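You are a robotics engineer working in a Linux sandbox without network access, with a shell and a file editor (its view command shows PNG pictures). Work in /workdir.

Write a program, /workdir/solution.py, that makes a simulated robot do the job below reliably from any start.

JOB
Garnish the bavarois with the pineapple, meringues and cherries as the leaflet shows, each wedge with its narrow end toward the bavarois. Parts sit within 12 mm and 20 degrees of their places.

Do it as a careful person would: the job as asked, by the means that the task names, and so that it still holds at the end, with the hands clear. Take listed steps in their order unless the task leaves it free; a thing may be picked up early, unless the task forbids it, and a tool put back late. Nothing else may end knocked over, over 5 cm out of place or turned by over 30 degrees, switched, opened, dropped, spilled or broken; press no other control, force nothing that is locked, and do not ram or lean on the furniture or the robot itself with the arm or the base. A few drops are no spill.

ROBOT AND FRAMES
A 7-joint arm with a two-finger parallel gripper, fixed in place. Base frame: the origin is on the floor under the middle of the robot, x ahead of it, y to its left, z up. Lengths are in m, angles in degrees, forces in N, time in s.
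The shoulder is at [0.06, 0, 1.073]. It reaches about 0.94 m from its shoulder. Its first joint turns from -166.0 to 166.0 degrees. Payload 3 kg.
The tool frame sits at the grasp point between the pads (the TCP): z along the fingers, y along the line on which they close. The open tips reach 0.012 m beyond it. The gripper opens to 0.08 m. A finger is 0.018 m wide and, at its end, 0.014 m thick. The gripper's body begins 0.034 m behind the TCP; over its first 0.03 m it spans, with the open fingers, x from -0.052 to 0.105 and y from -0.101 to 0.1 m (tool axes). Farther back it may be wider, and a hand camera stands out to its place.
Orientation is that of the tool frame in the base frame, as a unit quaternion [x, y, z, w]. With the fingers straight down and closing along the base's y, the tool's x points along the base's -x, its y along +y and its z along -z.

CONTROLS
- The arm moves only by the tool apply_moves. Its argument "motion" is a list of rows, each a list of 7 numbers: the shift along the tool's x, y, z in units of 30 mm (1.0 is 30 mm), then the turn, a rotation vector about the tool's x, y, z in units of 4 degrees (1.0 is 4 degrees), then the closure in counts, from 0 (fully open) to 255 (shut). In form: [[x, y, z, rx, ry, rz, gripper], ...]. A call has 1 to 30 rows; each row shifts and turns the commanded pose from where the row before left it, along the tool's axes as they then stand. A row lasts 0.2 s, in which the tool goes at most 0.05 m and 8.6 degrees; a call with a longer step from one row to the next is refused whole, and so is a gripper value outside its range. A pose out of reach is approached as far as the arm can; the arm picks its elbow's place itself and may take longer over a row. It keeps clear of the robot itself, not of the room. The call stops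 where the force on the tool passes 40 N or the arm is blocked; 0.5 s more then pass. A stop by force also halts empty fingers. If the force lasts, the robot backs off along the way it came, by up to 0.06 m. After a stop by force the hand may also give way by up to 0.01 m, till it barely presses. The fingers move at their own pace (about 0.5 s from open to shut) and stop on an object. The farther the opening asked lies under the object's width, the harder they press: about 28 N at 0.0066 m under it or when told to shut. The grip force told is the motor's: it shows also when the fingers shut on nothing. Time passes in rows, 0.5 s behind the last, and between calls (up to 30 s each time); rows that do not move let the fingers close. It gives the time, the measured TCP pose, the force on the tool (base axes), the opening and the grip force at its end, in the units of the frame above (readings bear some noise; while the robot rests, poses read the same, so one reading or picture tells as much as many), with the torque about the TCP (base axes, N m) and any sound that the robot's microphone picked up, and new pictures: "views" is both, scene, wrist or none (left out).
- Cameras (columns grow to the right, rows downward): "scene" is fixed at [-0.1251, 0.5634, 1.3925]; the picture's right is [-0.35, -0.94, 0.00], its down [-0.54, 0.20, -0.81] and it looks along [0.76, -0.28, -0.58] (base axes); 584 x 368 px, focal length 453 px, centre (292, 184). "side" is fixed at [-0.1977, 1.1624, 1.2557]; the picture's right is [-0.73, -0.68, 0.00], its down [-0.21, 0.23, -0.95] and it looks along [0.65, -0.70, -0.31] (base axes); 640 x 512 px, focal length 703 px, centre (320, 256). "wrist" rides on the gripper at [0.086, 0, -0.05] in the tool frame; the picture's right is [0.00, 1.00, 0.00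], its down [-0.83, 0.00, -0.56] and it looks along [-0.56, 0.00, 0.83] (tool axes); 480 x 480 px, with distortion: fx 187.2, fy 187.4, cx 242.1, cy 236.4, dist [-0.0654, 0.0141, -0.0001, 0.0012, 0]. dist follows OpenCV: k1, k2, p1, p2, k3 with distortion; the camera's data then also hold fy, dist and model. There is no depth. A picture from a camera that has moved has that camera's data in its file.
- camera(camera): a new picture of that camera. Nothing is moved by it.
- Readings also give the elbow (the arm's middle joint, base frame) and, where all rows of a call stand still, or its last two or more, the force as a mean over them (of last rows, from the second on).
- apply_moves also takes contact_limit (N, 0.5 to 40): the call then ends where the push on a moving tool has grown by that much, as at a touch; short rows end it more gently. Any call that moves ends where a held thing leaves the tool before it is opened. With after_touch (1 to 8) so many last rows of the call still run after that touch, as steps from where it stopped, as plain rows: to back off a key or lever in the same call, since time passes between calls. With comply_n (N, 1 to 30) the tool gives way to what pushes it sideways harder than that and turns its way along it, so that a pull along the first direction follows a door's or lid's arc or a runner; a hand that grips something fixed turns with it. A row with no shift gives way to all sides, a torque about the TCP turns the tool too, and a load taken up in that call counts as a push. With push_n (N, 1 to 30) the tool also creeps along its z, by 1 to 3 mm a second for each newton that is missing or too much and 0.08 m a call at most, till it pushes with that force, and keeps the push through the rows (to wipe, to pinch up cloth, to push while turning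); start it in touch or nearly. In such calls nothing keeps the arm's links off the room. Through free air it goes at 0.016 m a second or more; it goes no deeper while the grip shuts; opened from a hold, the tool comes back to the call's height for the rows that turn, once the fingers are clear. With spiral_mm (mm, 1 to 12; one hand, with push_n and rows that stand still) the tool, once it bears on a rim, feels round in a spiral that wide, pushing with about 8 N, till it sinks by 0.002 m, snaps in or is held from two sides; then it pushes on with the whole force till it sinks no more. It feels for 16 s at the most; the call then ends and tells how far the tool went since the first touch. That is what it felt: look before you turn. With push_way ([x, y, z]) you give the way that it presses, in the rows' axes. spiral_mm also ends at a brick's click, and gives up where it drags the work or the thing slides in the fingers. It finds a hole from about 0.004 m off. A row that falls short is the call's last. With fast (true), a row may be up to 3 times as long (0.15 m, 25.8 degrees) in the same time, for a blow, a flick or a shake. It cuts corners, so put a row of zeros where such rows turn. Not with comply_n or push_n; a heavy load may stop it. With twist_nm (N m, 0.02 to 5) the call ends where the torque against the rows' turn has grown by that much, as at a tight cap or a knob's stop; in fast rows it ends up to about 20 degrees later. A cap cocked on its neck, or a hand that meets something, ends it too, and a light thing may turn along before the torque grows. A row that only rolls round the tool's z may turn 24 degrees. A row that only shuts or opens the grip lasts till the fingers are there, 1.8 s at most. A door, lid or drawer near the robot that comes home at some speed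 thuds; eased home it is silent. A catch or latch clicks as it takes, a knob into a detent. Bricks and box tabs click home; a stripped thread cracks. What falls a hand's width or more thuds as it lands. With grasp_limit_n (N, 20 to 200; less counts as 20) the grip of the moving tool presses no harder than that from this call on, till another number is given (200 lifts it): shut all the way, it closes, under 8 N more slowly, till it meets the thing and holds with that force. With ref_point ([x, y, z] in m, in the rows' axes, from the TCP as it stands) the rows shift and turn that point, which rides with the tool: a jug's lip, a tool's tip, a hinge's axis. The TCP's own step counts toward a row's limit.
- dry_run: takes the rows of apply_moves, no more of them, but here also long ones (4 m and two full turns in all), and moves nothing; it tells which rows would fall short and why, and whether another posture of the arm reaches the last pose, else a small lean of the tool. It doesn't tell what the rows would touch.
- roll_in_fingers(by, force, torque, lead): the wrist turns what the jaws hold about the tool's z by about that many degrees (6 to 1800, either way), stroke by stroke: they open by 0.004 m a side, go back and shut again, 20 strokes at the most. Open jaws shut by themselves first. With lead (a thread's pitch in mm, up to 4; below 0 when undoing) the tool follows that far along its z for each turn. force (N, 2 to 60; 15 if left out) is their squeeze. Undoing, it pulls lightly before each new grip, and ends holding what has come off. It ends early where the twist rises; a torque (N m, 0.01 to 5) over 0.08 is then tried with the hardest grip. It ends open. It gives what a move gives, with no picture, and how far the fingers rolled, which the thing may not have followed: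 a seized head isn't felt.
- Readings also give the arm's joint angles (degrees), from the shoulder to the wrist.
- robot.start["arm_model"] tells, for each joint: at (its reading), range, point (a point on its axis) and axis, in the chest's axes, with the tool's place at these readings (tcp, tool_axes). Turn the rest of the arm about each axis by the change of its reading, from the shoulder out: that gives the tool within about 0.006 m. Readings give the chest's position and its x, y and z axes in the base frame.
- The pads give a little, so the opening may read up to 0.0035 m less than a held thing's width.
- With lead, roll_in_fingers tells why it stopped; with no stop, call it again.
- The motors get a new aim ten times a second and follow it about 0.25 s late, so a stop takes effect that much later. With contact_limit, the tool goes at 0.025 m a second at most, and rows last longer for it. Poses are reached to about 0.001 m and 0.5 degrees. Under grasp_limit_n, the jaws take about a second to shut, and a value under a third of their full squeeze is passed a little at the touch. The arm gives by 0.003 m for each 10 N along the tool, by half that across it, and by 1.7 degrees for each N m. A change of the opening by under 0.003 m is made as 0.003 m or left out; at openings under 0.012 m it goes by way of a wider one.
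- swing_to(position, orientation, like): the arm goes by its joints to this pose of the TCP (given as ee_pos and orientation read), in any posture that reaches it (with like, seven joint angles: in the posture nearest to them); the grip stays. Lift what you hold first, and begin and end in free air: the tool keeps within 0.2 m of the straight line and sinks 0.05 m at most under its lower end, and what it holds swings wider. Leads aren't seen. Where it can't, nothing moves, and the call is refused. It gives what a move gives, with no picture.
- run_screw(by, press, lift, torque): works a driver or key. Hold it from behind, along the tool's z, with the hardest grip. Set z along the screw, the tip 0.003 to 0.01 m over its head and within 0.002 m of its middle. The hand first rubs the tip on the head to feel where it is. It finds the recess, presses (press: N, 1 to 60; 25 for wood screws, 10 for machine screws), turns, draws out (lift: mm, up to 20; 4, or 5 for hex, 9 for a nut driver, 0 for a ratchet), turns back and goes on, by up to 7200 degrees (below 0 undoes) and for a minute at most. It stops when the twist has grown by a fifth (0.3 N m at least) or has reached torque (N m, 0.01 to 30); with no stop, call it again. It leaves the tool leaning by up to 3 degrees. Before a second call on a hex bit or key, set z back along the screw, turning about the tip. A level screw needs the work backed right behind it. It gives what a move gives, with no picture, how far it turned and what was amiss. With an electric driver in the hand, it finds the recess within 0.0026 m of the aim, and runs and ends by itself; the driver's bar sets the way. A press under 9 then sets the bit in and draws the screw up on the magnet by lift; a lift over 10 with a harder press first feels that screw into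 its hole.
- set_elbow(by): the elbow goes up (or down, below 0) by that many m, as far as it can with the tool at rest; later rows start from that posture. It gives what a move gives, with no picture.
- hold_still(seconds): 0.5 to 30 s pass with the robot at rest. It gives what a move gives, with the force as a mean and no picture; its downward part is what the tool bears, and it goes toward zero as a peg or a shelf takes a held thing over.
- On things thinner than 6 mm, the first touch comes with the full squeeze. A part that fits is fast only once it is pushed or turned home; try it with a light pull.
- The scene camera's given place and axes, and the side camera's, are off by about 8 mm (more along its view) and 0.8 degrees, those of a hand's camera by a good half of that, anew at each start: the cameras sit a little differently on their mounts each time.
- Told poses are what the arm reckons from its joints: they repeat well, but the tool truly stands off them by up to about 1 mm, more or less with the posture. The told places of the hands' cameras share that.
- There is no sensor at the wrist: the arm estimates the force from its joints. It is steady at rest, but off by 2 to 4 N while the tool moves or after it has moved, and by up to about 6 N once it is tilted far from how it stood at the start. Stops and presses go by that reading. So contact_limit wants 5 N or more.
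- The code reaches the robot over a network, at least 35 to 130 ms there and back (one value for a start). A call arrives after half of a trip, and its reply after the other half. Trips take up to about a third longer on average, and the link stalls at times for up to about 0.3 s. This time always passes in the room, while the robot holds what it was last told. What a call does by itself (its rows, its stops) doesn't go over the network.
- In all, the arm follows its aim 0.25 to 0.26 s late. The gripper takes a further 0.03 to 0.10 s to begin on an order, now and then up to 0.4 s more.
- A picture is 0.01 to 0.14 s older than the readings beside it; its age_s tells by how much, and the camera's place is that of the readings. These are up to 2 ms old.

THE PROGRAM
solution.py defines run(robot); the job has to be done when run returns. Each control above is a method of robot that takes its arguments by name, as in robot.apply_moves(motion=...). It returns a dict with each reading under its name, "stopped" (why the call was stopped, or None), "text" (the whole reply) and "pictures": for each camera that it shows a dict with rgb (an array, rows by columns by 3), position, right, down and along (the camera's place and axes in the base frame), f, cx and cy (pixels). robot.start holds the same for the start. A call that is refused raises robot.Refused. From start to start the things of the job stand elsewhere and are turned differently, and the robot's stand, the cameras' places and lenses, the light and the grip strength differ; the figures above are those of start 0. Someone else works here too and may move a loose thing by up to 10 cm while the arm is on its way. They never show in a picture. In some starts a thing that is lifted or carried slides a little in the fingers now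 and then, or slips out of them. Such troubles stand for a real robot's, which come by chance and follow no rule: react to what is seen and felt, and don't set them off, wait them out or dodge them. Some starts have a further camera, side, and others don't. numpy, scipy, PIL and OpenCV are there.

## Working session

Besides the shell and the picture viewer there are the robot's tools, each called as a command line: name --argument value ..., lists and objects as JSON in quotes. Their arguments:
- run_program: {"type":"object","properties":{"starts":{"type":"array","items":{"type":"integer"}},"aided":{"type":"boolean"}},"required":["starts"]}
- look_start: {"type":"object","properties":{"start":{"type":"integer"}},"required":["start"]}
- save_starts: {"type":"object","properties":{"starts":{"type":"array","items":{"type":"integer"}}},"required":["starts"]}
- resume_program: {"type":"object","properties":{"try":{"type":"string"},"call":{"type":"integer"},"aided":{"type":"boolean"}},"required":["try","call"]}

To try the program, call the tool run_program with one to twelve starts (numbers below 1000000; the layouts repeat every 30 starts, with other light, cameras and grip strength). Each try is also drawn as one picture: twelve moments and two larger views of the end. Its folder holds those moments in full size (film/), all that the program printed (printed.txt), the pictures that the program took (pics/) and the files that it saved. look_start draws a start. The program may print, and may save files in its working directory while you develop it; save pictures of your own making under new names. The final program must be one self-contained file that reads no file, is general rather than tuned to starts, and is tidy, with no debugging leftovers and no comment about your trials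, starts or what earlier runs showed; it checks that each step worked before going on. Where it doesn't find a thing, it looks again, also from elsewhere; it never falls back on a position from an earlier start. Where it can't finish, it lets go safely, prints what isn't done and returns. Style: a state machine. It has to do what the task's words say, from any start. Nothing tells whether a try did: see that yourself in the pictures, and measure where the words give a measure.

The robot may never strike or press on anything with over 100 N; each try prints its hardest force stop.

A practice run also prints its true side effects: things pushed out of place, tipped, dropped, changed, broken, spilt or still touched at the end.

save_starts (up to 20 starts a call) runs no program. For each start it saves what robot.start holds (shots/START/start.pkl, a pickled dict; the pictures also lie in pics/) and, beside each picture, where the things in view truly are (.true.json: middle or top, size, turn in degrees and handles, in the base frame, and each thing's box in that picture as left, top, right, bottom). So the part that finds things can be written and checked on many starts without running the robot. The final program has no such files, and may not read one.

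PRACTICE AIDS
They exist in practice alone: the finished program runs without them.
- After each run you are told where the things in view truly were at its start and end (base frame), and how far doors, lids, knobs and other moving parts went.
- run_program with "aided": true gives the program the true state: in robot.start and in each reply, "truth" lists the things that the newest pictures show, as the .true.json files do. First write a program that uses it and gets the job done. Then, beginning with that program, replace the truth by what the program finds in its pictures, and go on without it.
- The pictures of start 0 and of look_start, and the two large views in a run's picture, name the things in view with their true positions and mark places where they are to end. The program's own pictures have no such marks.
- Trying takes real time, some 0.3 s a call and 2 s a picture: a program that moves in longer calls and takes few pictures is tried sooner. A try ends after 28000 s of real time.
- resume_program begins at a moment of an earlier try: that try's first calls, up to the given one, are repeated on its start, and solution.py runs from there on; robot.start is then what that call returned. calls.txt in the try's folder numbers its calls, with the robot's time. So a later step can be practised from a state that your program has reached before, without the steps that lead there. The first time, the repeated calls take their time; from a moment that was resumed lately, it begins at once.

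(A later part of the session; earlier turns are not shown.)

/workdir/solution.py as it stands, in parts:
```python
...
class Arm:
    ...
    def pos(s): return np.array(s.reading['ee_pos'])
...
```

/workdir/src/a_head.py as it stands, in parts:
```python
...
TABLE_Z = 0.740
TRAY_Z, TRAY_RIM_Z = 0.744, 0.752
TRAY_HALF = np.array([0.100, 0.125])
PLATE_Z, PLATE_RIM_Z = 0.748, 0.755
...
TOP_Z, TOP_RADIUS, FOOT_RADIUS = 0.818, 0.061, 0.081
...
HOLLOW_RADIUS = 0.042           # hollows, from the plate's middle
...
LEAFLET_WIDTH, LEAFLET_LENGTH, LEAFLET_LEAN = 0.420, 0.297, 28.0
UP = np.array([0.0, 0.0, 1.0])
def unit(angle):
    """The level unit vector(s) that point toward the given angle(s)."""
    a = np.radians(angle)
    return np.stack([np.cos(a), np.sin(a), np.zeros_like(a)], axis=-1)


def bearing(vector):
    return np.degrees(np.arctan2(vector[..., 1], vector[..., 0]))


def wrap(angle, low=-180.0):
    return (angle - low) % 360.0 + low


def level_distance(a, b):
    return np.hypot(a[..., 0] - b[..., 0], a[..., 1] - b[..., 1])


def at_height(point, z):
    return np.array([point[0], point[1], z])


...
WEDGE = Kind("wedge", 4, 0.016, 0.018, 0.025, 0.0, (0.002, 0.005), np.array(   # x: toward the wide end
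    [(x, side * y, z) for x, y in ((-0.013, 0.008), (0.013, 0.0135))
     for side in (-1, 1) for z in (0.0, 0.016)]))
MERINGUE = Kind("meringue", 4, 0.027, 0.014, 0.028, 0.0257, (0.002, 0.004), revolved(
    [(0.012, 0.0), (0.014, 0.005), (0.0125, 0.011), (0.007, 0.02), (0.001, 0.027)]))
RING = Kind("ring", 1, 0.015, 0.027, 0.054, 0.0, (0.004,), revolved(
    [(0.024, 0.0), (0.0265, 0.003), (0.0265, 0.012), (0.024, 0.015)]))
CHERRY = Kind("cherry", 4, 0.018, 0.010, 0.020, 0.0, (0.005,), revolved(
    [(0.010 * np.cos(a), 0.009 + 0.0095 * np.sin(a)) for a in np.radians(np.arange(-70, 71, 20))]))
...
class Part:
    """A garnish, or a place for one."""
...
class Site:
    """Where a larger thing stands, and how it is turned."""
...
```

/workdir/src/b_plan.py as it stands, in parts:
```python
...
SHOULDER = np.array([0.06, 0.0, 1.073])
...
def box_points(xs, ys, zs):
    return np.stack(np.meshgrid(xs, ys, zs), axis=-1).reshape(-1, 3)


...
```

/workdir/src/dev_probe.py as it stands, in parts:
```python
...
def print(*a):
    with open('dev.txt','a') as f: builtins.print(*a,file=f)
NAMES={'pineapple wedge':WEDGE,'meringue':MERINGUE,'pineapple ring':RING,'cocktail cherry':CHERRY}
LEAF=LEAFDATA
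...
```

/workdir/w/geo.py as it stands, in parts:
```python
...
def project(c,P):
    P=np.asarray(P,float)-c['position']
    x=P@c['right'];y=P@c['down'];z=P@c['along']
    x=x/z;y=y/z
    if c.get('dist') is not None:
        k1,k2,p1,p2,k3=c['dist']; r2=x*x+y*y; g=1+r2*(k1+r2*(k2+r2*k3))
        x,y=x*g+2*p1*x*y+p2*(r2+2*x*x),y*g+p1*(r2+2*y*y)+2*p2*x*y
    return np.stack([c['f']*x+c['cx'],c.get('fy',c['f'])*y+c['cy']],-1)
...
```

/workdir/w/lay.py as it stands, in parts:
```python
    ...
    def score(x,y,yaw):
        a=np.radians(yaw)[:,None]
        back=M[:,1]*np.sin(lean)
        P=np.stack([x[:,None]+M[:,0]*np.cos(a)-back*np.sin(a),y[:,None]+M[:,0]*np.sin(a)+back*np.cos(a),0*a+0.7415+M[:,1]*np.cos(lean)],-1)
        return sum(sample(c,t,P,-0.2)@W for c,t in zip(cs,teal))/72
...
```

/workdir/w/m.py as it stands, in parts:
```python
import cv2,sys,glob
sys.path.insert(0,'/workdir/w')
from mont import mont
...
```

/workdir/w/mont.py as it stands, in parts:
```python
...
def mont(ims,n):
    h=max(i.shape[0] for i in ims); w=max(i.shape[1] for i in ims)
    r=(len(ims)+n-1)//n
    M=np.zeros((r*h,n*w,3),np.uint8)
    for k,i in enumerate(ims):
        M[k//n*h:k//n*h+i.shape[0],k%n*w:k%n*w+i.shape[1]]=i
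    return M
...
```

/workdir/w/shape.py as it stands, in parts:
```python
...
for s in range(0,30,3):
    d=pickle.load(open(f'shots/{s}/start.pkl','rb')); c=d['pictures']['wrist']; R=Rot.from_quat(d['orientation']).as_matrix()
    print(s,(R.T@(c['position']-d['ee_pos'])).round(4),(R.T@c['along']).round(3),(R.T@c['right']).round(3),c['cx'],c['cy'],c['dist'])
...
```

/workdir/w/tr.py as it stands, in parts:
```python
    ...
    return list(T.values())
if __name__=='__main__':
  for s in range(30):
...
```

View /tmp/m.png

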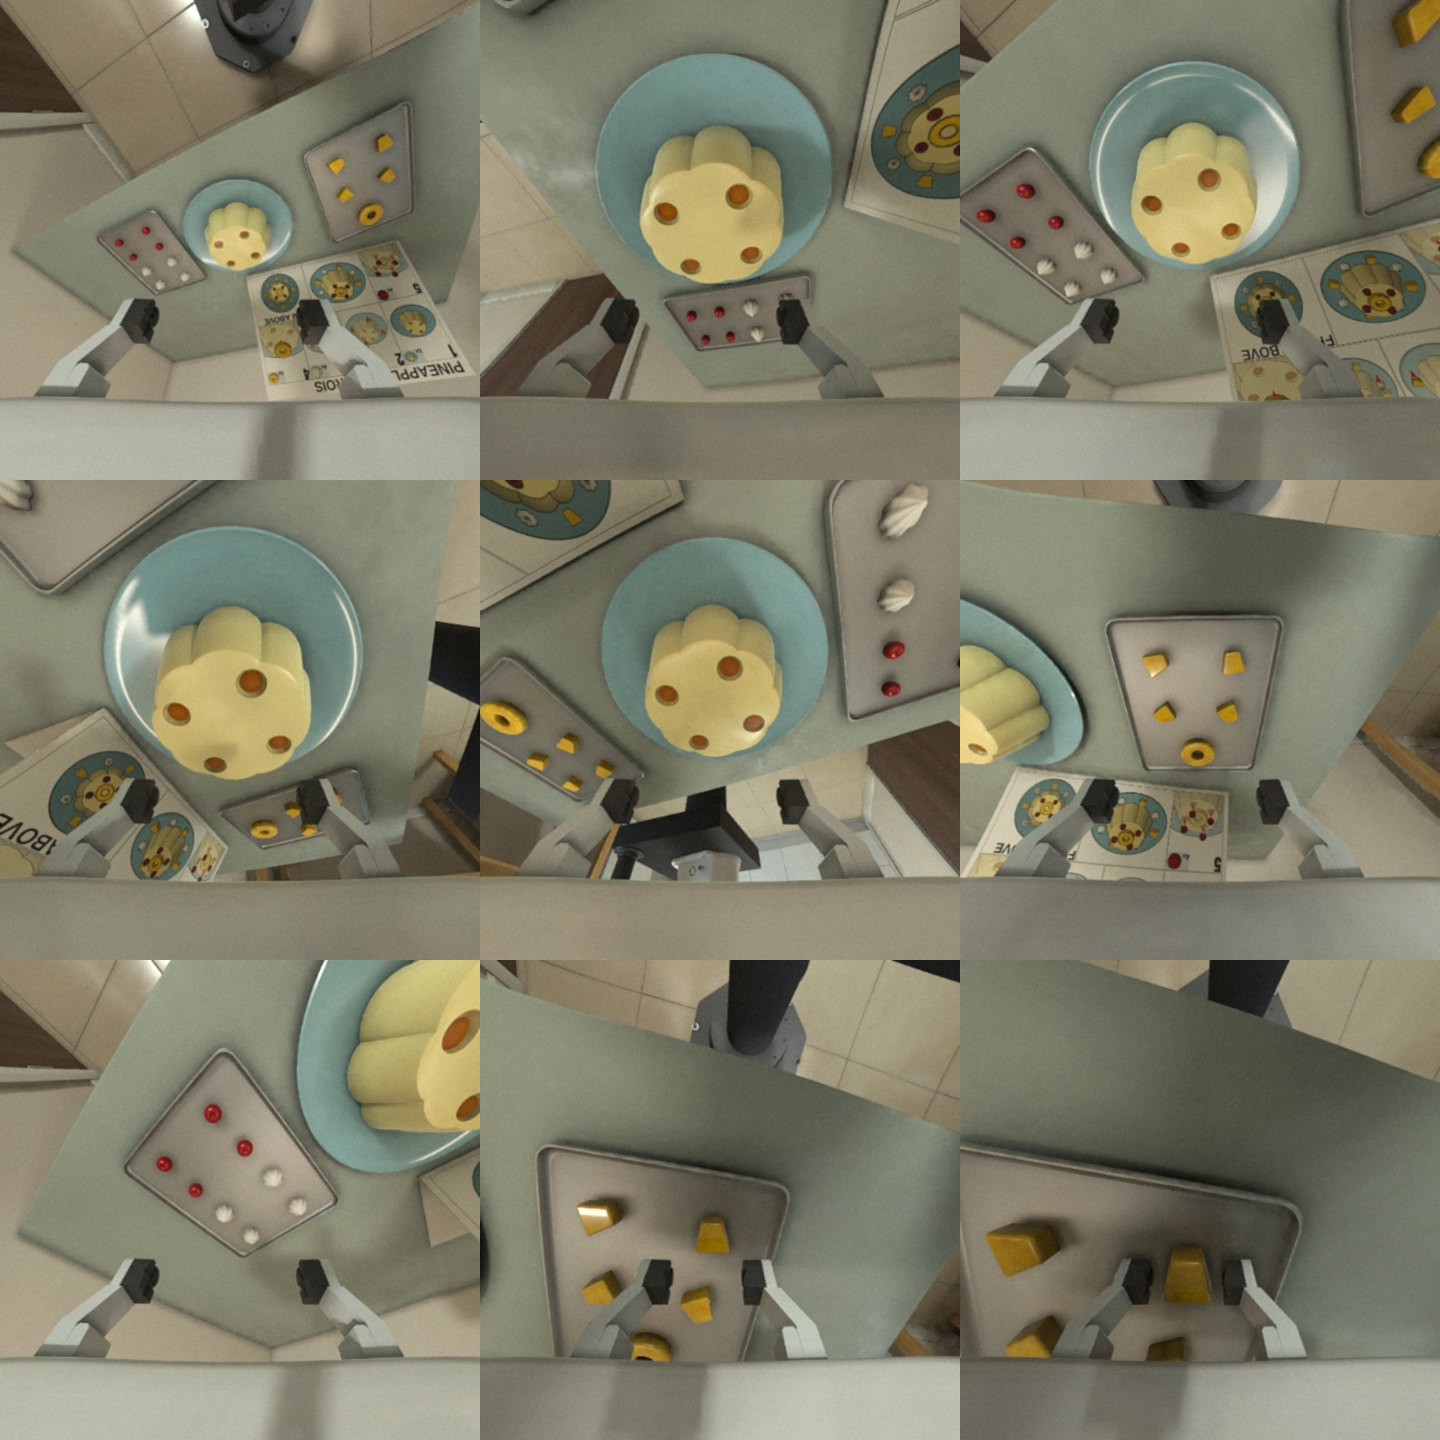

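```bash
cd /workdir; cat > w/data.py <<'E'
import pickle,glob,numpy as np
def load(p):
    return pickle.load(open(p,'rb'))
def logs(pattern='/workdir/runs/00[68]_*/log.pkl'):
    for p in sorted(glob.glob(pattern)): yield p.split('/')[-2],load(p)
E
cat > /tmp/a.py <<'E'
import sys; sys.path.insert(0,'/workdir/w')
from data import *; from geo import *; from mont import mont
ims=[]
for name,L in logs():
    row=[];seen=set()
    for t,r in L[1:]:
        c=r.get('pictures',{}).get('wrist')
        if c is None or t not in('tray','hover','away','carry'): continue
        ms=[m for m in r['truth'] if m['name']=='meringue']
        if not ms: continue
        m=min(ms,key=lambda m:np.linalg.norm(np.array(m['centre'])-r['ee_pos']))
        d=np.linalg.norm(np.array(m['centre'])-r['ee_pos'])
        key=(t,round(m['centre'][0],2),round(m['centre'][1],2))
        if (d>0.065 and t!='tray') or d>0.23 or key in seen: continue
        seen.add(key)
        u,v=project(c,m['centre']).astype(int)
        if not(50<u<430 and 50<v<430): continue
        im=cv2.resize(c['rgb'][v-50:v+50,u-50:u+50],None,fx=1.7,fy=1.7,interpolation=cv2.INTER_CUBIC)
        cv2.putText(im,t[:2],(2,12),0,0.45,(255,0,0)); row.append(im)
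    row=row[:8]; ims+=row+[np.zeros_like(row[0])]*(8-len(row))
cv2.imwrite('/tmp/m.png',mont(ims,8)[...,::-1])
E
python3 /tmp/a.py
```

```text
(no output)
```

View /tmp/m.png

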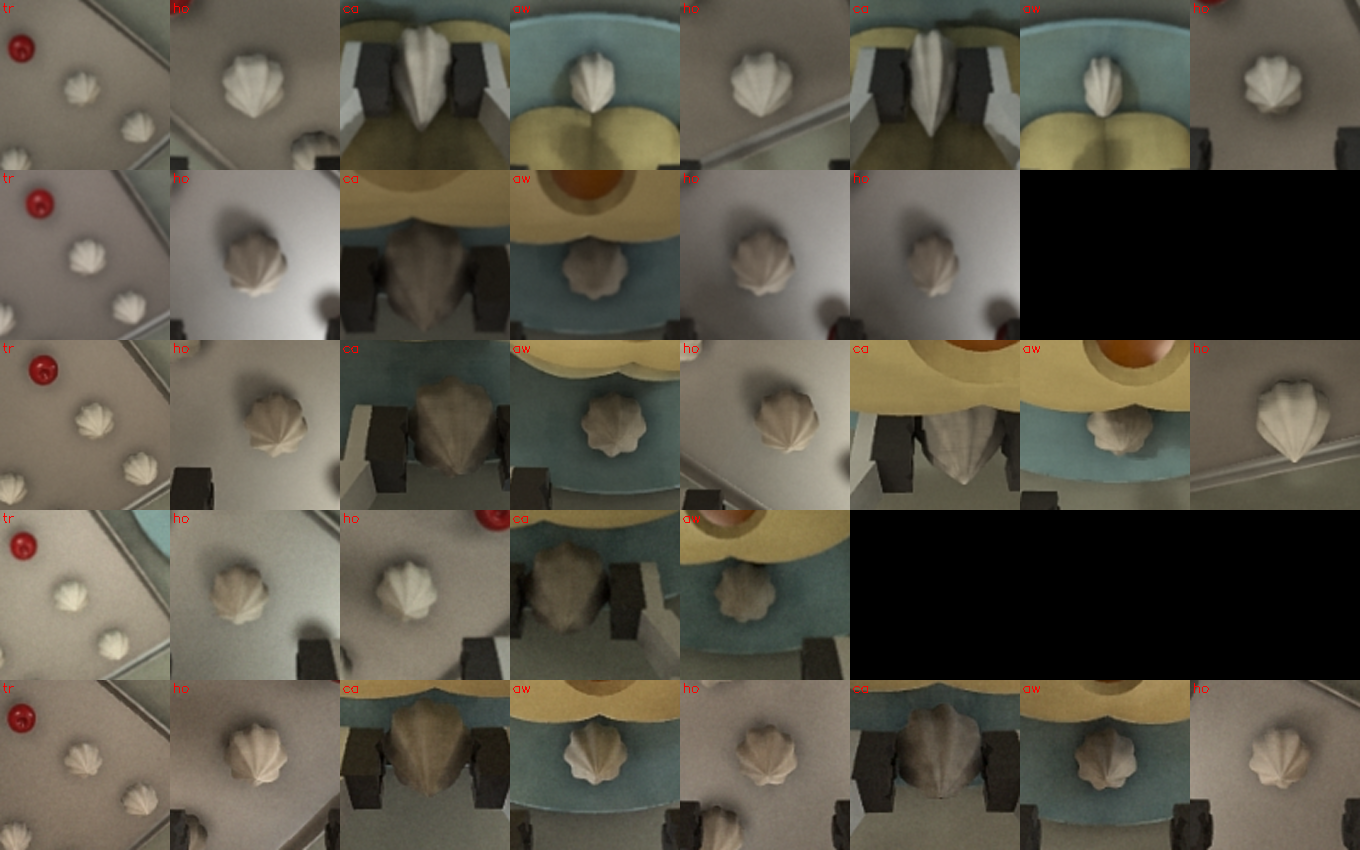

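```bash
cd /workdir; sed -i 's/MERINGUE = Kind("meringue", 4, 0.027, 0.014, 0.028, 0.0257, (0.002, 0.004)/MERINGUE = Kind("meringue", 4, 0.027, 0.014, 0.028, 0.0238, (0.003, 0.0045)/' src/a_head.py
cat > src/c_view.py <<'E'


# --------------------------------------------------------------------------
# Pictures
# --------------------------------------------------------------------------

def smooth(image, sigma):
    return cv2.GaussianBlur(image, (0, 0), sigma)


def ramp(values, low, high):
    return np.clip((values - low) / (high - low), 0.0, 1.0)


def pixels_at(image, pixels, fill=0.0):
    """The image's values at (column, row) pairs."""
    flat = np.ascontiguousarray(pixels.reshape(-1, pixels.shape[-2], 2), np.float32)
    values = cv2.remap(image, flat, None, cv2.INTER_LINEAR, borderMode=cv2.BORDER_CONSTANT, borderValue=fill)
    return values.reshape(pixels.shape[:-1])


def level_grid(middle, half, cell):
    """A square of points round the middle, at its height."""
    steps = cell * np.arange(-round(half / cell), round(half / cell) + 1)
    x, y = np.meshgrid(steps, steps)
    return middle + np.dstack([x, y, np.zeros_like(x)])


def ring_mean(image, inner, outer, cell):
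    """For each cell of a level grid, the mean over a ring round it."""
    radius = level_distance(level_grid(np.zeros(3), outer, cell), np.zeros(3))
    kernel = ((radius >= inner) & (radius <= outer)).astype(np.float32)
    return cv2.filter2D(image, -1, kernel / kernel.sum())


def peak(scores):
    return np.unravel_index(np.argmax(scores), scores.shape)


class View:
    """A picture, its camera's geometry and its colours as logarithms, which shade does not change.

    mount: how far the camera truly sits from its told place, as a shift and a turn in its own axes.
    """

    def __init__(self, picture, mount=np.zeros(6)):
        self.picture = picture
        self.mounted(mount)
        channels = np.log(smooth(np.asarray(picture["rgb"], np.float32), 0.6) + 4.0)
        self.light = channels[..., 1].copy()
        self.red, self.blue = channels[..., 0] - self.light, channels[..., 2] - self.light
        self.clear = np.ones_like(self.light)

    def mounted(self, mount):
        told = np.column_stack([self.picture[axis] for axis in ("right", "down", "along")])
        self.position = np.asarray(self.picture["position"]) + told @ mount[:3]
        self.axes = told @ Rotation.from_rotvec(mount[3:], degrees=True).as_matrix()
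        return self

    def project(self, points):
        """The pixels of these points; those outside the lens's field land outside the picture."""
        local = (points - self.position) @ self.axes
        ahead = local[..., 2] > 0.4 * np.linalg.norm(local, axis=-1)
        depth = np.where(ahead, local[..., 2], 1.0)
        x, y = local[..., 0] / depth, local[..., 1] / depth
        lens = self.picture
        if lens.get("dist") is not None:
            k1, k2, p1, p2, k3 = lens["dist"]
            r2 = x * x + y * y
            gain = 1 + r2 * (k1 + r2 * (k2 + r2 * k3))
            x, y = (x * gain + 2 * p1 * x * y + p2 * (r2 + 2 * x * x),
                    y * gain + 2 * p2 * x * y + p1 * (r2 + 2 * y * y))
        pixels = np.stack([lens["f"] * x + lens["cx"], lens.get("fy", lens["f"]) * y + lens["cy"]], axis=-1)
        return np.where(ahead[..., None], pixels, -1000.0)

    def sample(self, image, points, fill=0.0):
        return pixels_at(image, self.project(points), fill)

    def cover(self, points):
        """Mark what lies behind the convex body with these points as hidden."""
        pixels = self.project(points)
        pixels = pixels[pixels[:, 0] > -1000.0]
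        if len(pixels) >= 3:
            cv2.fillConvexPoly(self.clear, cv2.convexHull(np.round(pixels).astype(np.int32)), 0.0)


FINGER_SHADE = np.vstack([box_points([-0.011, 0.011], [-0.002, 0.017], [0.014, -0.008]),
                          box_points([-0.012, 0.012], [0.004, 0.034], [-0.036])])
BODY_SHADE = box_points([-0.01, 0.023], np.linspace(-0.1, 0.1, 21), [-0.033, -0.06])


def wrist_view(reading, mount):
    """The hand camera's picture, with what the hand itself hides marked."""
    view = View(reading["pictures"]["wrist"], mount)
    axes = Rotation.from_quat(reading["orientation"]).as_matrix()
    finger = FINGER_SHADE + [0.0, reading["opening"] / 2, 0.0]
    for points in (finger, finger * [1, -1, 1], BODY_SHADE):
        view.cover(np.asarray(reading["ee_pos"]) + points @ axes.T)
    return view


# --------------------------------------------------------------------------
# Finding the plate, the leaflet and the trays
# --------------------------------------------------------------------------

PLATE_SCORE = 0.009


def find_plate(view, middle, half):
    """The likeliest middle of a teal plate under a yellow top, with its score."""
    cell = 0.004
    grid = level_grid(at_height(middle, PLATE_RIM_Z), half + 0.16, cell)
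    teal = view.sample(np.clip(view.blue - view.red, -0.3, 0.15), grid, -0.2)
    yellow = view.sample(np.clip(-view.blue - 0.15, 0.0, 0.27) * view.clear, grid + (TOP_Z - PLATE_RIM_Z) * UP)
    rim = ring_mean(teal, 0.105, 0.13, cell) - ring_mean(teal, 0.135, 0.16, cell)
    scores = np.maximum(rim, 0.0) * ring_mean(yellow, 0.0, 0.058, cell) * (level_distance(grid, middle) < half)
    return scores.max(), at_height(grid[peak(scores)], 0.0)


def find_hollows(view, middle):
    """The plate's site and the pixels of the four hollows' middles, or None."""
    cell, rim = 0.0005, 0.010
    grid = level_grid(at_height(middle, TOP_Z), 0.085, cell)
    orange = ramp(view.sample(view.red - view.blue, grid), 0.0, 1.6)
    spots = ring_mean(orange, 0.0, 0.008, cell) - ring_mean(orange, 0.012, 0.016, cell)
    middles = level_grid(grid[len(grid) // 2, len(grid) // 2], 0.025, 0.001)
    pattern = HOLLOW_RADIUS * unit(np.arange(0.0, 90.0, 1.5)[:, None] + 90.0 * np.arange(4))
    cells = (middles[:, :, None, None] + pattern - grid[0, 0])[..., :2] / cell
    scores = np.sort(pixels_at(spots, cells.reshape(len(middles), -1, 2)).reshape(cells.shape[:-1]))[..., :3].mean(-1)
    row, column, turn = peak(scores)
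    if scores.max() < 0.08:
        return None
    circle = unit(np.arange(0.0, 360.0, 7.5))
    pixels = []
    for hollow in middles[row, column] + pattern[turn]:
        for half, step in ((0.005, 0.0005), (0.0006, 0.0001)):
            tries = level_grid(hollow, half, step)
            outer, inner = (view.sample(view.light, tries[:, :, None] + r * circle) for r in (rim + 0.0008, rim - 0.0008))
            hollow = tries[peak(np.tanh((outer - inner) / 0.12).mean(axis=-1))]
        pixels.append(view.project(hollow))
    return Site(at_height(middles[row, column], 0.0), bearing(pattern[turn, 0])), np.array(pixels)


def calibrate(sightings):
    """The hand camera's mount and the plate's site that fit the hollows in all views, and the misfit in pixels."""
    first = sightings[0][1]

    def misfit(values):
        errors = []
        for view, site, pixels in sightings:
            yaw = values[8] + 90.0 * round((site.yaw - first.yaw) / 90.0)
            hollows = [*values[6:8], TOP_Z] + HOLLOW_RADIUS * unit(yaw + 90.0 * np.arange(4))
            errors.append((view.mounted(values[:6]).project(hollows) - pixels).ravel() / 0.5)
        return np.concatenate(errors + [values[:3] / 0.004, values[3:6] / 0.4])

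    fit = least_squares(misfit, [*np.zeros(6), *first.pos[:2], first.yaw], loss="soft_l1",
                        x_scale=[0.001] * 3 + [0.3] * 3 + [0.001] * 2 + [1.0])
    return fit.x[:6], Site(at_height(fit.x[6:8], 0.0), fit.x[8]), 0.5 * np.median(np.abs(fit.fun[:-6]))
E
cat > w/build.py <<'E'
import sys,types
def source(parts): return ''.join(open(f'/workdir/src/{p}.py').read() for p in parts)
def module(parts=('a_head','b_plan','c_view')):
    m=types.ModuleType('sol'); sys.modules['sol']=m; exec(compile(source(parts),'sol','exec'),m.__dict__); return m
E
cat > w/t_calib.py <<'E'
import sys,time; sys.path.insert(0,'/workdir/w')
from data import *; from build import *; from mont import mont; import cv2
S=module(); ims=[]
for name,L in logs(*sys.argv[1:]):
    t0=time.time()
    tb=[t for _,r in L for t in r.get('truth',[]) if t['name']=='bavarois'][0]; C=np.array(tb['centre'])
    st=[S.find_plate(S.View(p),np.array([0.3,0,0]),0.8) for p in L[0][1]['pictures'].values()]
    ov=S.wrist_view(L[1][1],np.zeros(6)); sc,mid=S.find_plate(ov,max(st,key=lambda s:s[0])[1],0.15)
    sights=[]
    for t,r in L:
        if t=='calib':
            v=S.wrist_view(r,np.zeros(6)); h=S.find_hollows(v,mid)
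            if h: sights.append((v,*h))
    mount,site,e=S.calibrate(sights)
    print(name,[round(float(s[0]),3) for s in st],'ov %.3f'%sc,(1000*(mid-C)[:2]).round(0),len(sights),'mount',(1000*mount[:3]).round(1),mount[3:].round(2),'err',(1000*(site.pos-C)[:2]).round(1),round(S.wrap(site.yaw-tb['yaw']-45+45,0)%90-45,2),'res %.2f'%e,'%.1fs'%(time.time()-t0))
    v,s,px=sights[0]
    for p in px:
        u,w=p.astype(int); im=cv2.resize(v.picture['rgb'][w-20:w+20,u-20:u+20],None,fx=3,fy=3,interpolation=cv2.INTER_CUBIC); ims.append(im)
        hs=[site.pos+[0,0,S.TOP_Z]+0.042*S.unit(site.yaw+90*k) for k in range(4)]; h=min(hs,key=lambda h:np.linalg.norm(v.project(h)-p))
        for q in v.project(h+0.01*S.unit(np.arange(0,360,20.))): cv2.circle(im,tuple(np.round((q-[u-20,w-20]+0.5)*3-0.5).astype(int)),0,(0,0,255))
    r=[r for t,r in L if t=='hover'][0]; v=S.wrist_view(r,mount); im=v.picture['rgb'].copy(); im[v.clear==0,0]//=2; ims.append(cv2.resize(im[240:],None,fx=0.5,fy=0.5)[:,:120]); ims.append(cv2.resize(im[240:],None,fx=0.5,fy=0.5)[:,120:])
    v=S.wrist_view(L[1][1],mount); im=v.picture['rgb'].copy(); im[v.clear==0,0]//=2; ims.append(cv2.resize(im[240:],None,fx=0.5,fy=0.5)[:,:120]); ims.append(cv2.resize(im[240:],None,fx=0.5,fy=0.5)[:,120:])
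cv2.imwrite('/tmp/m.png',mont(ims,8)[...,::-1])
E
python3 w/t_calib.py
```

```text
006_start25 [0.02, 0.039, 0.029] ov 0.040 [-0. -3.] 4 mount [ 1.3 -3.8 -6.4] [-0.14  0.02 -0.01] err [ 0.  -0.7] 0.07 res 0.14 0.5s
008_start15 [0.036, 0.035, 0.02] ov 0.031 [8. 4.] 4 mount [-0.  -4.9  6.4] [0.06 0.35 0.19] err [0.1 0.1] 0.15 res 0.59 0.5s
008_start20 [0.045, 0.047, 0.041] ov 0.045 [-5.  0.] 4 mount [-7.2 -0.7  6.2] [0.01 0.04 0.09] err [ 1.2 -0.4] 0.15 res 0.23 0.5s
008_start22 [0.038, 0.049, 0.034] ov 0.044 [13.  0.] 4 mount [ 8.7 -3.3 -4.1] [-0.17  0.17  0.04] err [ 1.2 -0.1] -0.2 res 0.10 0.5s
008_start4 [0.043, 0.002, 0.022] ov 0.043 [ 1. -2.] 4 mount [-0.6  1.   1.3] [-0.16  0.22  0.16] err [0.6 1.1] 0.03 res 0.15 0.4s
```

View /tmp/m.png

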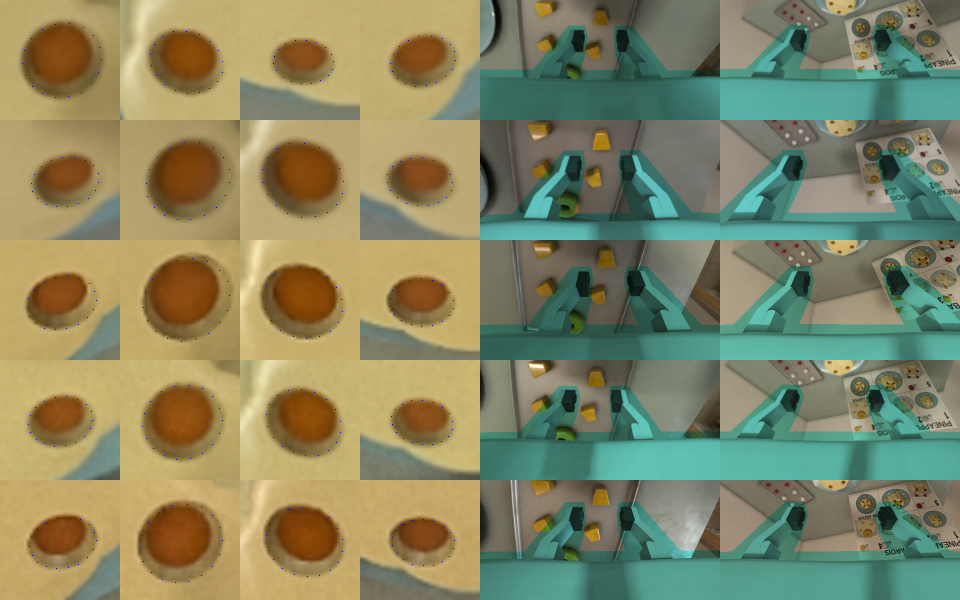

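```bash
cd /workdir; python3 - <<'E'
s=open('src/c_view.py').read()
old=s[s.index("            outer, inner = (view.sample"):s.index("        pixels.append(view.project(hollow))")]
new='''            top, outer, inner = (view.colour(tries[:, :, None] + (rim + r) * circle) for r in (0.003, 0.0008, -0.0008))
            unlike = [np.tanh(np.linalg.norm(ring - top, axis=-1) / 0.15) for ring in (inner, outer)]
            hollow = tries[peak((unlike[0] - unlike[1]).mean(axis=-1))]
'''
s=s.replace(old,new)
s=s.replace('''    def cover(self, points):''','''    def colour(self, points):
        pixels = self.project(points)
        return np.stack([pixels_at(image, pixels) for image in (self.light, 2 * self.red, 2 * self.blue)], axis=-1)

    def cover(self, points):''')
s+='''

LEAFLET_PLATES = ((-0.1535, 0.190, 0.045, 0.0335),     # the drawn plates: middle and half axes on its face
                  (-0.026, 0.071, 0.0685, 0.051),
                  (0.1255, 0.0645, 0.0515, 0.0515))
LEAFLET_SCORE = 0.05


def find_leaflet(views, plate):
    """The leaflet's site, from the teal plates drawn on it, with its score."""
    circle = unit(np.arange(0.0, 360.0, 20.0))[:, :2]
    bands = ((0.88, 1.0), (1.15, -0.6), (0.4, -0.4))
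    marks = np.vstack([[u, v] + size * circle * [a, b] for u, v, a, b in LEAFLET_PLATES for size, _ in bands])
    weights = np.tile(np.repeat([w for _, w in bands], len(circle)), len(LEAFLET_PLATES)) / (3 * len(circle))
    teals = [np.where(view.clear, np.clip(view.blue - view.red, -0.4, 0.1), -0.2).astype(np.float32) for view in views]
    lean = np.radians(LEAFLET_LEAN)

    def best_of(grid, yaw):
        upward = np.sin(lean) * unit(yaw + 90.0) + np.cos(lean) * UP
        points = grid.reshape(-1, 1, 3) + marks[:, :1] * unit(yaw) + marks[:, 1:] * upward
        scores = sum(view.sample(teal, points, -0.2) @ weights for view, teal in zip(views, teals)) / len(views)
        return scores.max(), Site(grid.reshape(-1, 3)[scores.argmax()], yaw)

    grid = level_grid(at_height(plate.pos, TABLE_Z + 0.0015), 0.45, 0.01)
    facing = bearing(plate.pos - SHOULDER) - 90.0
    _, site = max((best_of(grid, facing + turn) for turn in np.arange(-75.0, 76.0, 5.0)), key=first)
    grid = level_grid(site.pos, 0.012, 0.002)
    return max((best_of(grid, site.yaw + turn) for turn in np.arange(-5.0, 5.1, 1.0)), key=first)


TRAY_SCORE = 0.5


def find_tray(view, near):
    """The site of the tray round this point, from the sharp lines of its rim, with its score."""
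    cell = 0.001
    grid = level_grid(at_height(near, TRAY_RIM_Z - 0.002), 0.28, cell)
    light, seen = view.sample(view.light, grid), view.sample(view.clear, grid)
    seen = cv2.erode(seen, np.ones((7, 7))) > 0.99
    lines = smooth(light, 1.0) - smooth(light, 3.0)
    slopes = [cv2.Sobel(lines, cv2.CV_32F, *order) / 8 for order in ((1, 0), (0, 1))]
    along = np.linspace(-0.85, 0.85, 16)[:, None]

    def best_of(middles, yaw):
        x, y = unit(yaw), unit(yaw + 90.0)
        sides = []
        for across, lengthwise, (reach, length) in ((x, y, TRAY_HALF), (y, x, TRAY_HALF[::-1])):
            crossing = np.abs(slopes[0] * across[0] + slopes[1] * across[1])
            parallel = np.abs(slopes[0] * lengthwise[0] + slopes[1] * lengthwise[1])
            edge = smooth(np.where(seen, np.tanh(np.maximum(crossing - 2 * parallel, 0) / 0.012), 0.3).astype(np.float32), 2.0)
            for side in (-1, 1):
                points = middles[:, :, None] + side * (reach - 0.003) * across + along * length * lengthwise
                sides.append(pixels_at(edge, (points - grid[0, 0])[..., :2] / cell).mean(axis=-1))
        scores = np.mean(sides, axis=0)
        return scores.max(), Site(at_height(middles[peak(scores)], TRAY_Z), yaw)

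    middles = level_grid(grid[len(grid) // 2, len(grid) // 2], 0.11, 0.003)
    _, site = max((best_of(middles, yaw) for yaw in np.arange(0.0, 180.0, 3.0)), key=first)
    middles = level_grid(site.pos, 0.004, 0.001)
    return max((best_of(middles, site.yaw + turn) for turn in np.arange(-2.0, 2.1, 0.5)), key=first)


# --------------------------------------------------------------------------
# Finding the garnishes
# --------------------------------------------------------------------------

def likeness(view, kind):
    """How much each pixel looks like this kind, from 0 to 1."""
    if kind is CHERRY:
        return ramp(view.red + 0.5 * np.minimum(view.blue, 0.0), 0.3, 0.7)
    if kind is MERINGUE:
        pale = (1 - ramp(np.abs(view.blue + 0.15), 0.15, 0.3)) * ramp(view.red, -0.1, -0.03) * (1 - ramp(view.red, 0.25, 0.4))
        ridges = smooth(np.abs(view.light - smooth(view.light, 1.5)), 1.5)
        return ramp(ridges, 0.005, 0.016) * pale
    return ramp(-view.blue - np.maximum(view.red - 0.4, 0.0), 0.6, 1.1)


def outline(view, part, count=48):
    """Evenly spread pixels on the part's outline, and the outward normals there."""
    points = part.pos + part.kind.hull @ Rotation.from_euler("z", part.yaw, degrees=True).as_matrix().T
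    corners = cv2.convexHull(view.project(points).astype(np.float32))[:, 0]
    sides = np.roll(corners, -1, axis=0) - corners
    lengths = np.linalg.norm(sides, axis=1) + 1e-9
    ends = np.cumsum(lengths)
    spread = (np.arange(count) + 0.5) / count * ends[-1]
    side = np.searchsorted(ends, spread)
    forward = sides[side] / lengths[side, None]
    pixels = corners[side] + forward * (spread - ends[side] + lengths[side])[:, None]
    return pixels, forward @ [[0.0, -1.0], [1.0, 0.0]]


def contrast(view, image, part, shifts, gap):
    """For each shift of the part, how well its outline parts high values inside from low values outside."""
    pixels, normals = outline(view, part)
    middle = part.pos + part.kind.height / 2 * UP
    pixels = pixels + (view.project(middle + shifts) - view.project(middle))[..., None, :]
    steps = [pixels_at(image, pixels - g * normals) - pixels_at(image, pixels + g * normals) for g in (gap, 2 * gap)]
    return ((steps[0] + steps[1]) / 2 * pixels_at(view.clear, pixels)).mean(axis=-1)


def fit_part(view, image, part):
    """The part moved and turned to where its outline fits best, with its score."""
    turns = (np.arange(0.0, 360.0, 10.0), np.arange(-9.0, 10.0, 1.5)) if part.kind is WEDGE else ([0.0], [0.0])
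    for (half, step, gap), tries in zip(((0.008, 0.001, 1.5), (0.0015, 0.0003, 1.0)), turns):
        shifts = level_grid(np.zeros(3), half, step)
        fits = []
        for turn in tries:
            scores = contrast(view, image, replace(part, yaw=part.yaw + turn), shifts, gap)
            fits.append((scores.max(), Part(part.kind, part.pos + shifts[peak(scores)], wrap(part.yaw + turn))))
        score, part = max(fits, key=first)
    return score, part


def find_parts(view, kind, middle, half):
    """Candidates of this kind that stand at the height of middle and near it, as (score, part)."""
    cell = 0.0015
    image = likeness(view, kind) * view.clear
    grid = level_grid(middle, half + 0.04, cell)
    plan = view.sample(image, grid + 0.45 * kind.height * UP)
    size = kind.width / 2
    hole = 0.45 * size if kind is RING else 0.0
    blobs = ring_mean(plan, hole, 0.9 * size, cell) - 0.7 * ring_mean(plan, 1.4 * size, 1.4 * size + 0.006, cell)
    tops = (blobs >= cv2.dilate(blobs, np.ones((11, 11)))) & (blobs > 0.3) & (level_distance(grid, middle) < half)
    return [fit_part(view, image, Part(kind, pos)) for pos in grid[tops][np.argsort(-blobs[tops])[:12]]]
'''
s=s.replace('''def peak(scores):''','''def first(pair):
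    return pair[0]


def peak(scores):''').replace("first = sightings[0][1]","guess = sightings[0][1]").replace("first.yaw","guess.yaw").replace("first.pos","guess.pos")
open('src/c_view.py','w').write(s)
E
cat > w/calib.py <<'E'
import numpy as np
def calib(S,L):
    tb=[t for _,r in L for t in r.get('truth',[]) if t['name']=='bavarois'][0]; sights=[]
    for t,r in L:
        if t=='calib' and r.get('pictures'):
            v=S.wrist_view(r,np.zeros(6)); h=S.find_hollows(v,np.array(tb['centre']))
            if h: sights.append((v,*h))
    return S.calibrate(sights)
E
cat > w/t_big.py <<'E'
import sys,time; sys.path.insert(0,'/workdir/w')
from data import *; from build import *; from calib import calib
S=module(); LY=load('/workdir/w/layouts.pkl')
for name,L in logs(*sys.argv[1:]):
    mount,site,e=calib(S,L); lay=LY[int(name.split('start')[1])%30]
    t0=time.time(); ov=S.wrist_view(L[1][1],mount); sc,lf=S.find_leaflet([ov],site)
    print(name,(1000*mount[:3]).round(1),'res %.2f'%e,'leaf %.3f'%sc,(1000*(lf.pos[:2]-lay['leaf'][:2])).round(0),round(lf.yaw-lay['leaf'][2],1),'%.1fs'%(time.time()-t0),end=' | ')
    T=lay['things']; rg=[t for t in T if t['name']=='pineapple ring'][0]; sw=[t for t in T if t['name'] in('meringue','cocktail cherry')]
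    true=[(np.array(rg['centre'])-0.075*S.unit(rg['yaw']+90.),rg['yaw']),(np.mean([t['centre'] for t in sw],0)+0.003*S.unit(sw[0]['yaw']+90.),sw[0]['yaw'])]
    for (c,y),r in zip(true,[r for t,r in L if t=='tray']):
        for v in (S.wrist_view(r,mount),ov):
            t0=time.time(); sc,tr=S.find_tray(v,c+[0.03,-0.02,0]); print('%.2f'%sc,(1000*(tr.pos-c)[:2]).round(0),round((tr.yaw-y+90)%180-90,1),end='; ')
    print('%.1fs'%(time.time()-t0))
E
python3 w/t_big.py
```

```text
006_start25 [ 0.8 -4.4 -7.8] res 0.21 leaf 0.248 [10. -5.] 0.9 3.4s | 0.79 [ 1. -2.] 0.5; 0.69 [-1. -2.] 0.5; 0.83 [0. 0.] -0.5; 0.28 [ 1. -3.] -1.0; 1.0s
008_start15 [ 0.3 -2.1  4.6] res 0.29 leaf 0.222 [ -4. -11.] 2.0 3.5s | 0.72 [ 0. -2.] 0.5; 0.46 [-5. -4.] 0.0; 0.79 [-1.  1.] 0.5; 0.26 [1. 5.] 0.0; 1.1s
008_start20 [-7.5  1.7  4.3] res 0.34 leaf 0.152 [  3. -17.] -3.1 3.3s | 0.80 [ 2. -3.] 1.0; 0.66 [ 4. -5.] 0.0; 0.86 [ 0. -2.] 0.5; 0.43 [ 0. -3.] 1.0; 1.0s
008_start22 [ 8.3 -2.7 -5.1] res 0.21 leaf 0.253 [11.  4.] -0.1 3.2s | 0.80 [ 2. -2.] -0.5; 0.56 [-0. -2.] 0.0; 0.81 [ 0. -1.] 0.0; 0.41 [ 0. -2.] -0.5; 1.1s
008_start4 [-0.4  2.6 -1.1] res 0.27 leaf 0.244 [-1.  6.] 0.2 3.1s | 0.80 [-2. -1.] -0.5; 0.77 [ 2. -3.] 0.5; 0.83 [ 1. -1.] 0.5; 0.39 [2. 0.] 0.5; 0.9s
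```

```bash
cd /workdir; cat > w/t_ref.py <<'E'
# reference mount from cherries and the ring against the truth
import sys,time; sys.path.insert(0,'/workdir/w')
from data import *; from build import *; from calib import calib
from scipy.optimize import least_squares
S=module(); out={}
try: out=load('/workdir/w/mounts.pkl')
except Exception: pass
for name,L in logs(*sys.argv[1:]):
    mount,site,e=calib(S,L); obs=[]
    for t,r in L[1:]:
        if not r.get('pictures') or t not in('tray','hover','calib','down'): continue
        v=S.wrist_view(r,mount); im=None
        for th in r['truth']:
            if th['name']!='cocktail cherry' or th['foot_top_z'][0]>0.75: continue
            c=np.array(th['centre']); 
            if np.linalg.norm(c-v.position)>0.26 or np.linalg.norm(v.project(c)-240)>170: continue
            if im is None: im=S.likeness(v,S.CHERRY)*v.clear
            sc,p=S.fit_part(v,im,S.Part(S.CHERRY,S.at_height(c,0.744)))
            if sc>0.7: obs.append((v,S.at_height(c,0.753),v.project(p.pos+0.009*S.UP)))
    f=lambda m:np.concatenate([v.mounted(m).project(c)-px for v,c,px in obs]+[m[3:]/1.0])
    fit=least_squares(f,mount,loss='soft_l1',x_scale=[.001]*3+[.3]*3); out[name]=fit.x
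    print(name,len(obs),(1000*fit.x[:3]).round(1),fit.x[3:].round(2),'res %.2f'%np.median(abs(fit.fun)),'| hollows',(1000*mount[:3]).round(1),mount[3:].round(2))
pickle.dump(out,open('/workdir/w/mounts.pkl','wb'))
E
python3 w/t_ref.py
```

```text
006_start25 13 [ 1.8 -3.5 -5.8] [-0.05  0.11  0.23] res 0.47 | hollows [ 0.8 -4.4 -7.8] [-0.62  0.17  0.09]
008_start15 28 [ 1.8 -5.2  7.4] [-0.01 -0.23  0.78] res 0.44 | hollows [ 0.3 -2.1  4.6] [0.3 0.2 0.1]
008_start20 19 [-6.5 -0.9  7.1] [-0.12  0.06  0.37] res 0.35 | hollows [-7.5  1.7  4.3] [0.11 0.08 0.13]
008_start22 31 [ 9.2 -2.7 -3.1] [-0.12  0.33  0.12] res 0.54 | hollows [ 8.3 -2.7 -5.1] [-0.35  0.33  0.12]
008_start4 22 [-0.2  3.   1.7] [0.41 0.38 0.35] res 0.31 | hollows [-0.4  2.6 -1.1] [-0.05  0.15  0.1 ]
```

```bash
cd /workdir; python3 - <<'E'
s=open('src/c_view.py').read()
old=s[s.index("            top, outer, inner = (view.colour"):s.index("        pixels.append(view.project(hollow))")]
new='''            outer, inner = (view.sample(view.light, tries[:, :, None] + r * circle) for r in (rim + 0.0008, rim - 0.0008))
            hollow = tries[peak(np.tanh(np.abs(outer - inner) / 0.12).mean(axis=-1))]
'''
s=s.replace(old,new)
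a=s.index("    def colour(self"); b=s.index("    def cover(self"); s=s[:a]+s[b:]
open('src/c_view.py','w').write(s)
E
cat > w/t_parts.py <<'E'
import sys,time; sys.path.insert(0,'/workdir/w')
from data import *; from build import *; from calib import calib; from mont import mont
import cv2,collections
from multiprocessing import Pool
S=module(); cv2.setNumThreads(1)
N={'pineapple wedge':S.WEDGE,'meringue':S.MERINGUE,'pineapple ring':S.RING,'cocktail cherry':S.CHERRY}
def one(path):
    L=load(path); name=path.split('/')[-2]; mount,site,e=calib(S,L); rec=[]; seen=set()
    for i,(t,r) in enumerate(L):
        if not r.get('pictures') or t not in('tray','hover','near','away','check'): continue
        key=tuple(np.round(r['ee_pos'],2))+(t,)
        if key in seen: continue
        seen.add(key)
        v=S.wrist_view(r,mount); ee=np.array(r['ee_pos']); T=[th for th in r['truth'] if th['name'] in N]
        if not T: continue
        if t in('hover','away','near'):
            th=min(T,key=lambda th:np.linalg.norm(np.array(th['centre'])-ee))
            if S.level_distance(np.array(th['centre']),ee)>0.02: continue
            T=[th]
        for th in T:
            k=N[th['name']]; c=S.at_height(th['centre'],th['foot_top_z'][0])
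            if t=='tray' and S.level_distance(c,ee)>0.16: continue
            if t=='check' and S.level_distance(c,site.pos)>0.12: continue
            F=sorted(S.find_parts(v,k,c+[0.004,-0.003,0],0.03),key=lambda f:-f[0])
            sc,p=F[0] if F else (0,S.Part(k,c+1))
            err=1000*(p.pos-c)[:2]; dy=S.wrap(p.yaw-th['yaw']) if k is S.WEDGE else 0
            u,w=np.clip(v.project(c+0.01*S.UP).astype(int),40,440); im=cv2.resize(v.picture['rgb'][w-40:w+40,u-40:u+40],None,fx=2,fy=2,interpolation=cv2.INTER_CUBIC)
            if F:
                for q in S.outline(v,p)[0]: cv2.circle(im,tuple(np.round((q-[u-40,w-40]+0.5)*2-0.5).astype(int)),0,(0,0,255))
            cv2.putText(im,'%s %s %.2f'%(name[-2:],t[:2],sc),(2,10),0,0.4,(255,0,0)); cv2.putText(im,'%.1f %d'%(np.linalg.norm(err),dy),(2,156),0,0.4,(255,0,0))
            rec.append((k.name,t,sc,np.linalg.norm(err),dy,im))
    return rec
if __name__=='__main__':
    paths=sorted(glob.glob(sys.argv[1] if len(sys.argv)>1 else '/workdir/runs/00[68]_*/log.pkl'))
    R=sum(Pool(4).map(one,paths),[]); G=collections.defaultdict(list)
    for r in R: G[r[:2]].append(r[2:5])
    for k in sorted(G):
        a=np.array(G[k]); ok=a[a[:,0]>0]
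        print('%-9s %-6s n %3d miss %2d score min %.2f med %.2f  err med %.1f p90 %.1f max %.1f  yaw med %.1f max %.1f'%(*k,len(a),len(a)-len(ok),ok[:,0].min(),np.median(ok[:,0]),np.median(ok[:,1]),np.percentile(ok[:,1],90),ok[:,1].max(),np.median(abs(ok[:,2])),abs(ok[:,2]).max()))
    tags=sys.argv[2].split(',') if len(sys.argv)>2 else ('tray','hover','near','away')
    bad=sorted([r for r in R if r[1] in tags],key=lambda r:-(r[3]+abs(r[4])/4))[:24]
    cv2.imwrite('/tmp/m.png',mont([r[5] for r in bad],8)[...,::-1])
E
nproc; time python3 w/t_parts.py
```

```text
2
cherry    away   n  16 miss  0 score min 0.39 med 0.58  err med 1.1 p90 2.1 max 3.0  yaw med 0.0 max 0.0
cherry    hover  n  16 miss  0 score min 0.89 med 0.94  err med 1.0 p90 1.4 max 2.6  yaw med 0.0 max 0.0
cherry    tray   n  20 miss  0 score min 0.92 med 0.96  err med 1.4 p90 1.9 max 2.1  yaw med 0.0 max 0.0
meringue  away   n  11 miss  0 score min 0.35 med 0.47  err med 1.8 p90 4.0 max 4.5  yaw med 0.0 max 0.0
meringue  check  n   1 miss  0 score min 0.47 med 0.47  err med 4.3 p90 4.3 max 4.3  yaw med 0.0 max 0.0
meringue  hover  n  17 miss  0 score min 0.24 med 0.33  err med 4.1 p90 5.0 max 5.8  yaw med 0.0 max 0.0
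meringue  tray   n  20 miss  0 score min 0.24 med 0.34  err med 7.8 p90 9.4 max 10.9  yaw med 0.0 max 0.0
ring      away   n   5 miss  0 score min 0.65 med 0.72  err med 1.0 p90 1.3 max 1.4  yaw med 0.0 max 0.0
ring      hover  n   5 miss  0 score min 0.54 med 0.72  err med 0.8 p90 1.1 max 1.2  yaw med 0.0 max 0.0
ring      tray   n   5 miss  0 score min 0.70 med 0.74  err med 2.0 p90 2.3 max 2.4  yaw med 0.0 max 0.0
wedge     away   n  20 miss  0 score min 0.28 med 0.48  err med 6.1 p90 7.6 max 16.7  yaw med 1.5 max 158.5
wedge     check  n  24 miss  8 score min 0.25 med 0.38  err med 5.1 p90 7.3 max 17.4  yaw med 102.0 max 174.0
wedge     hover  n  20 miss  0 score min 0.36 med 0.45  err med 3.0 p90 4.9 max 8.1  yaw med 3.2 max 103.5
wedge     tray   n  20 miss  0 score min 0.26 med 0.44  err med 4.5 p90 5.6 max 6.0  yaw med 100.0 max 108.0
real	0m4.325s
user	0m6.357s
sys	0m0.765s
```

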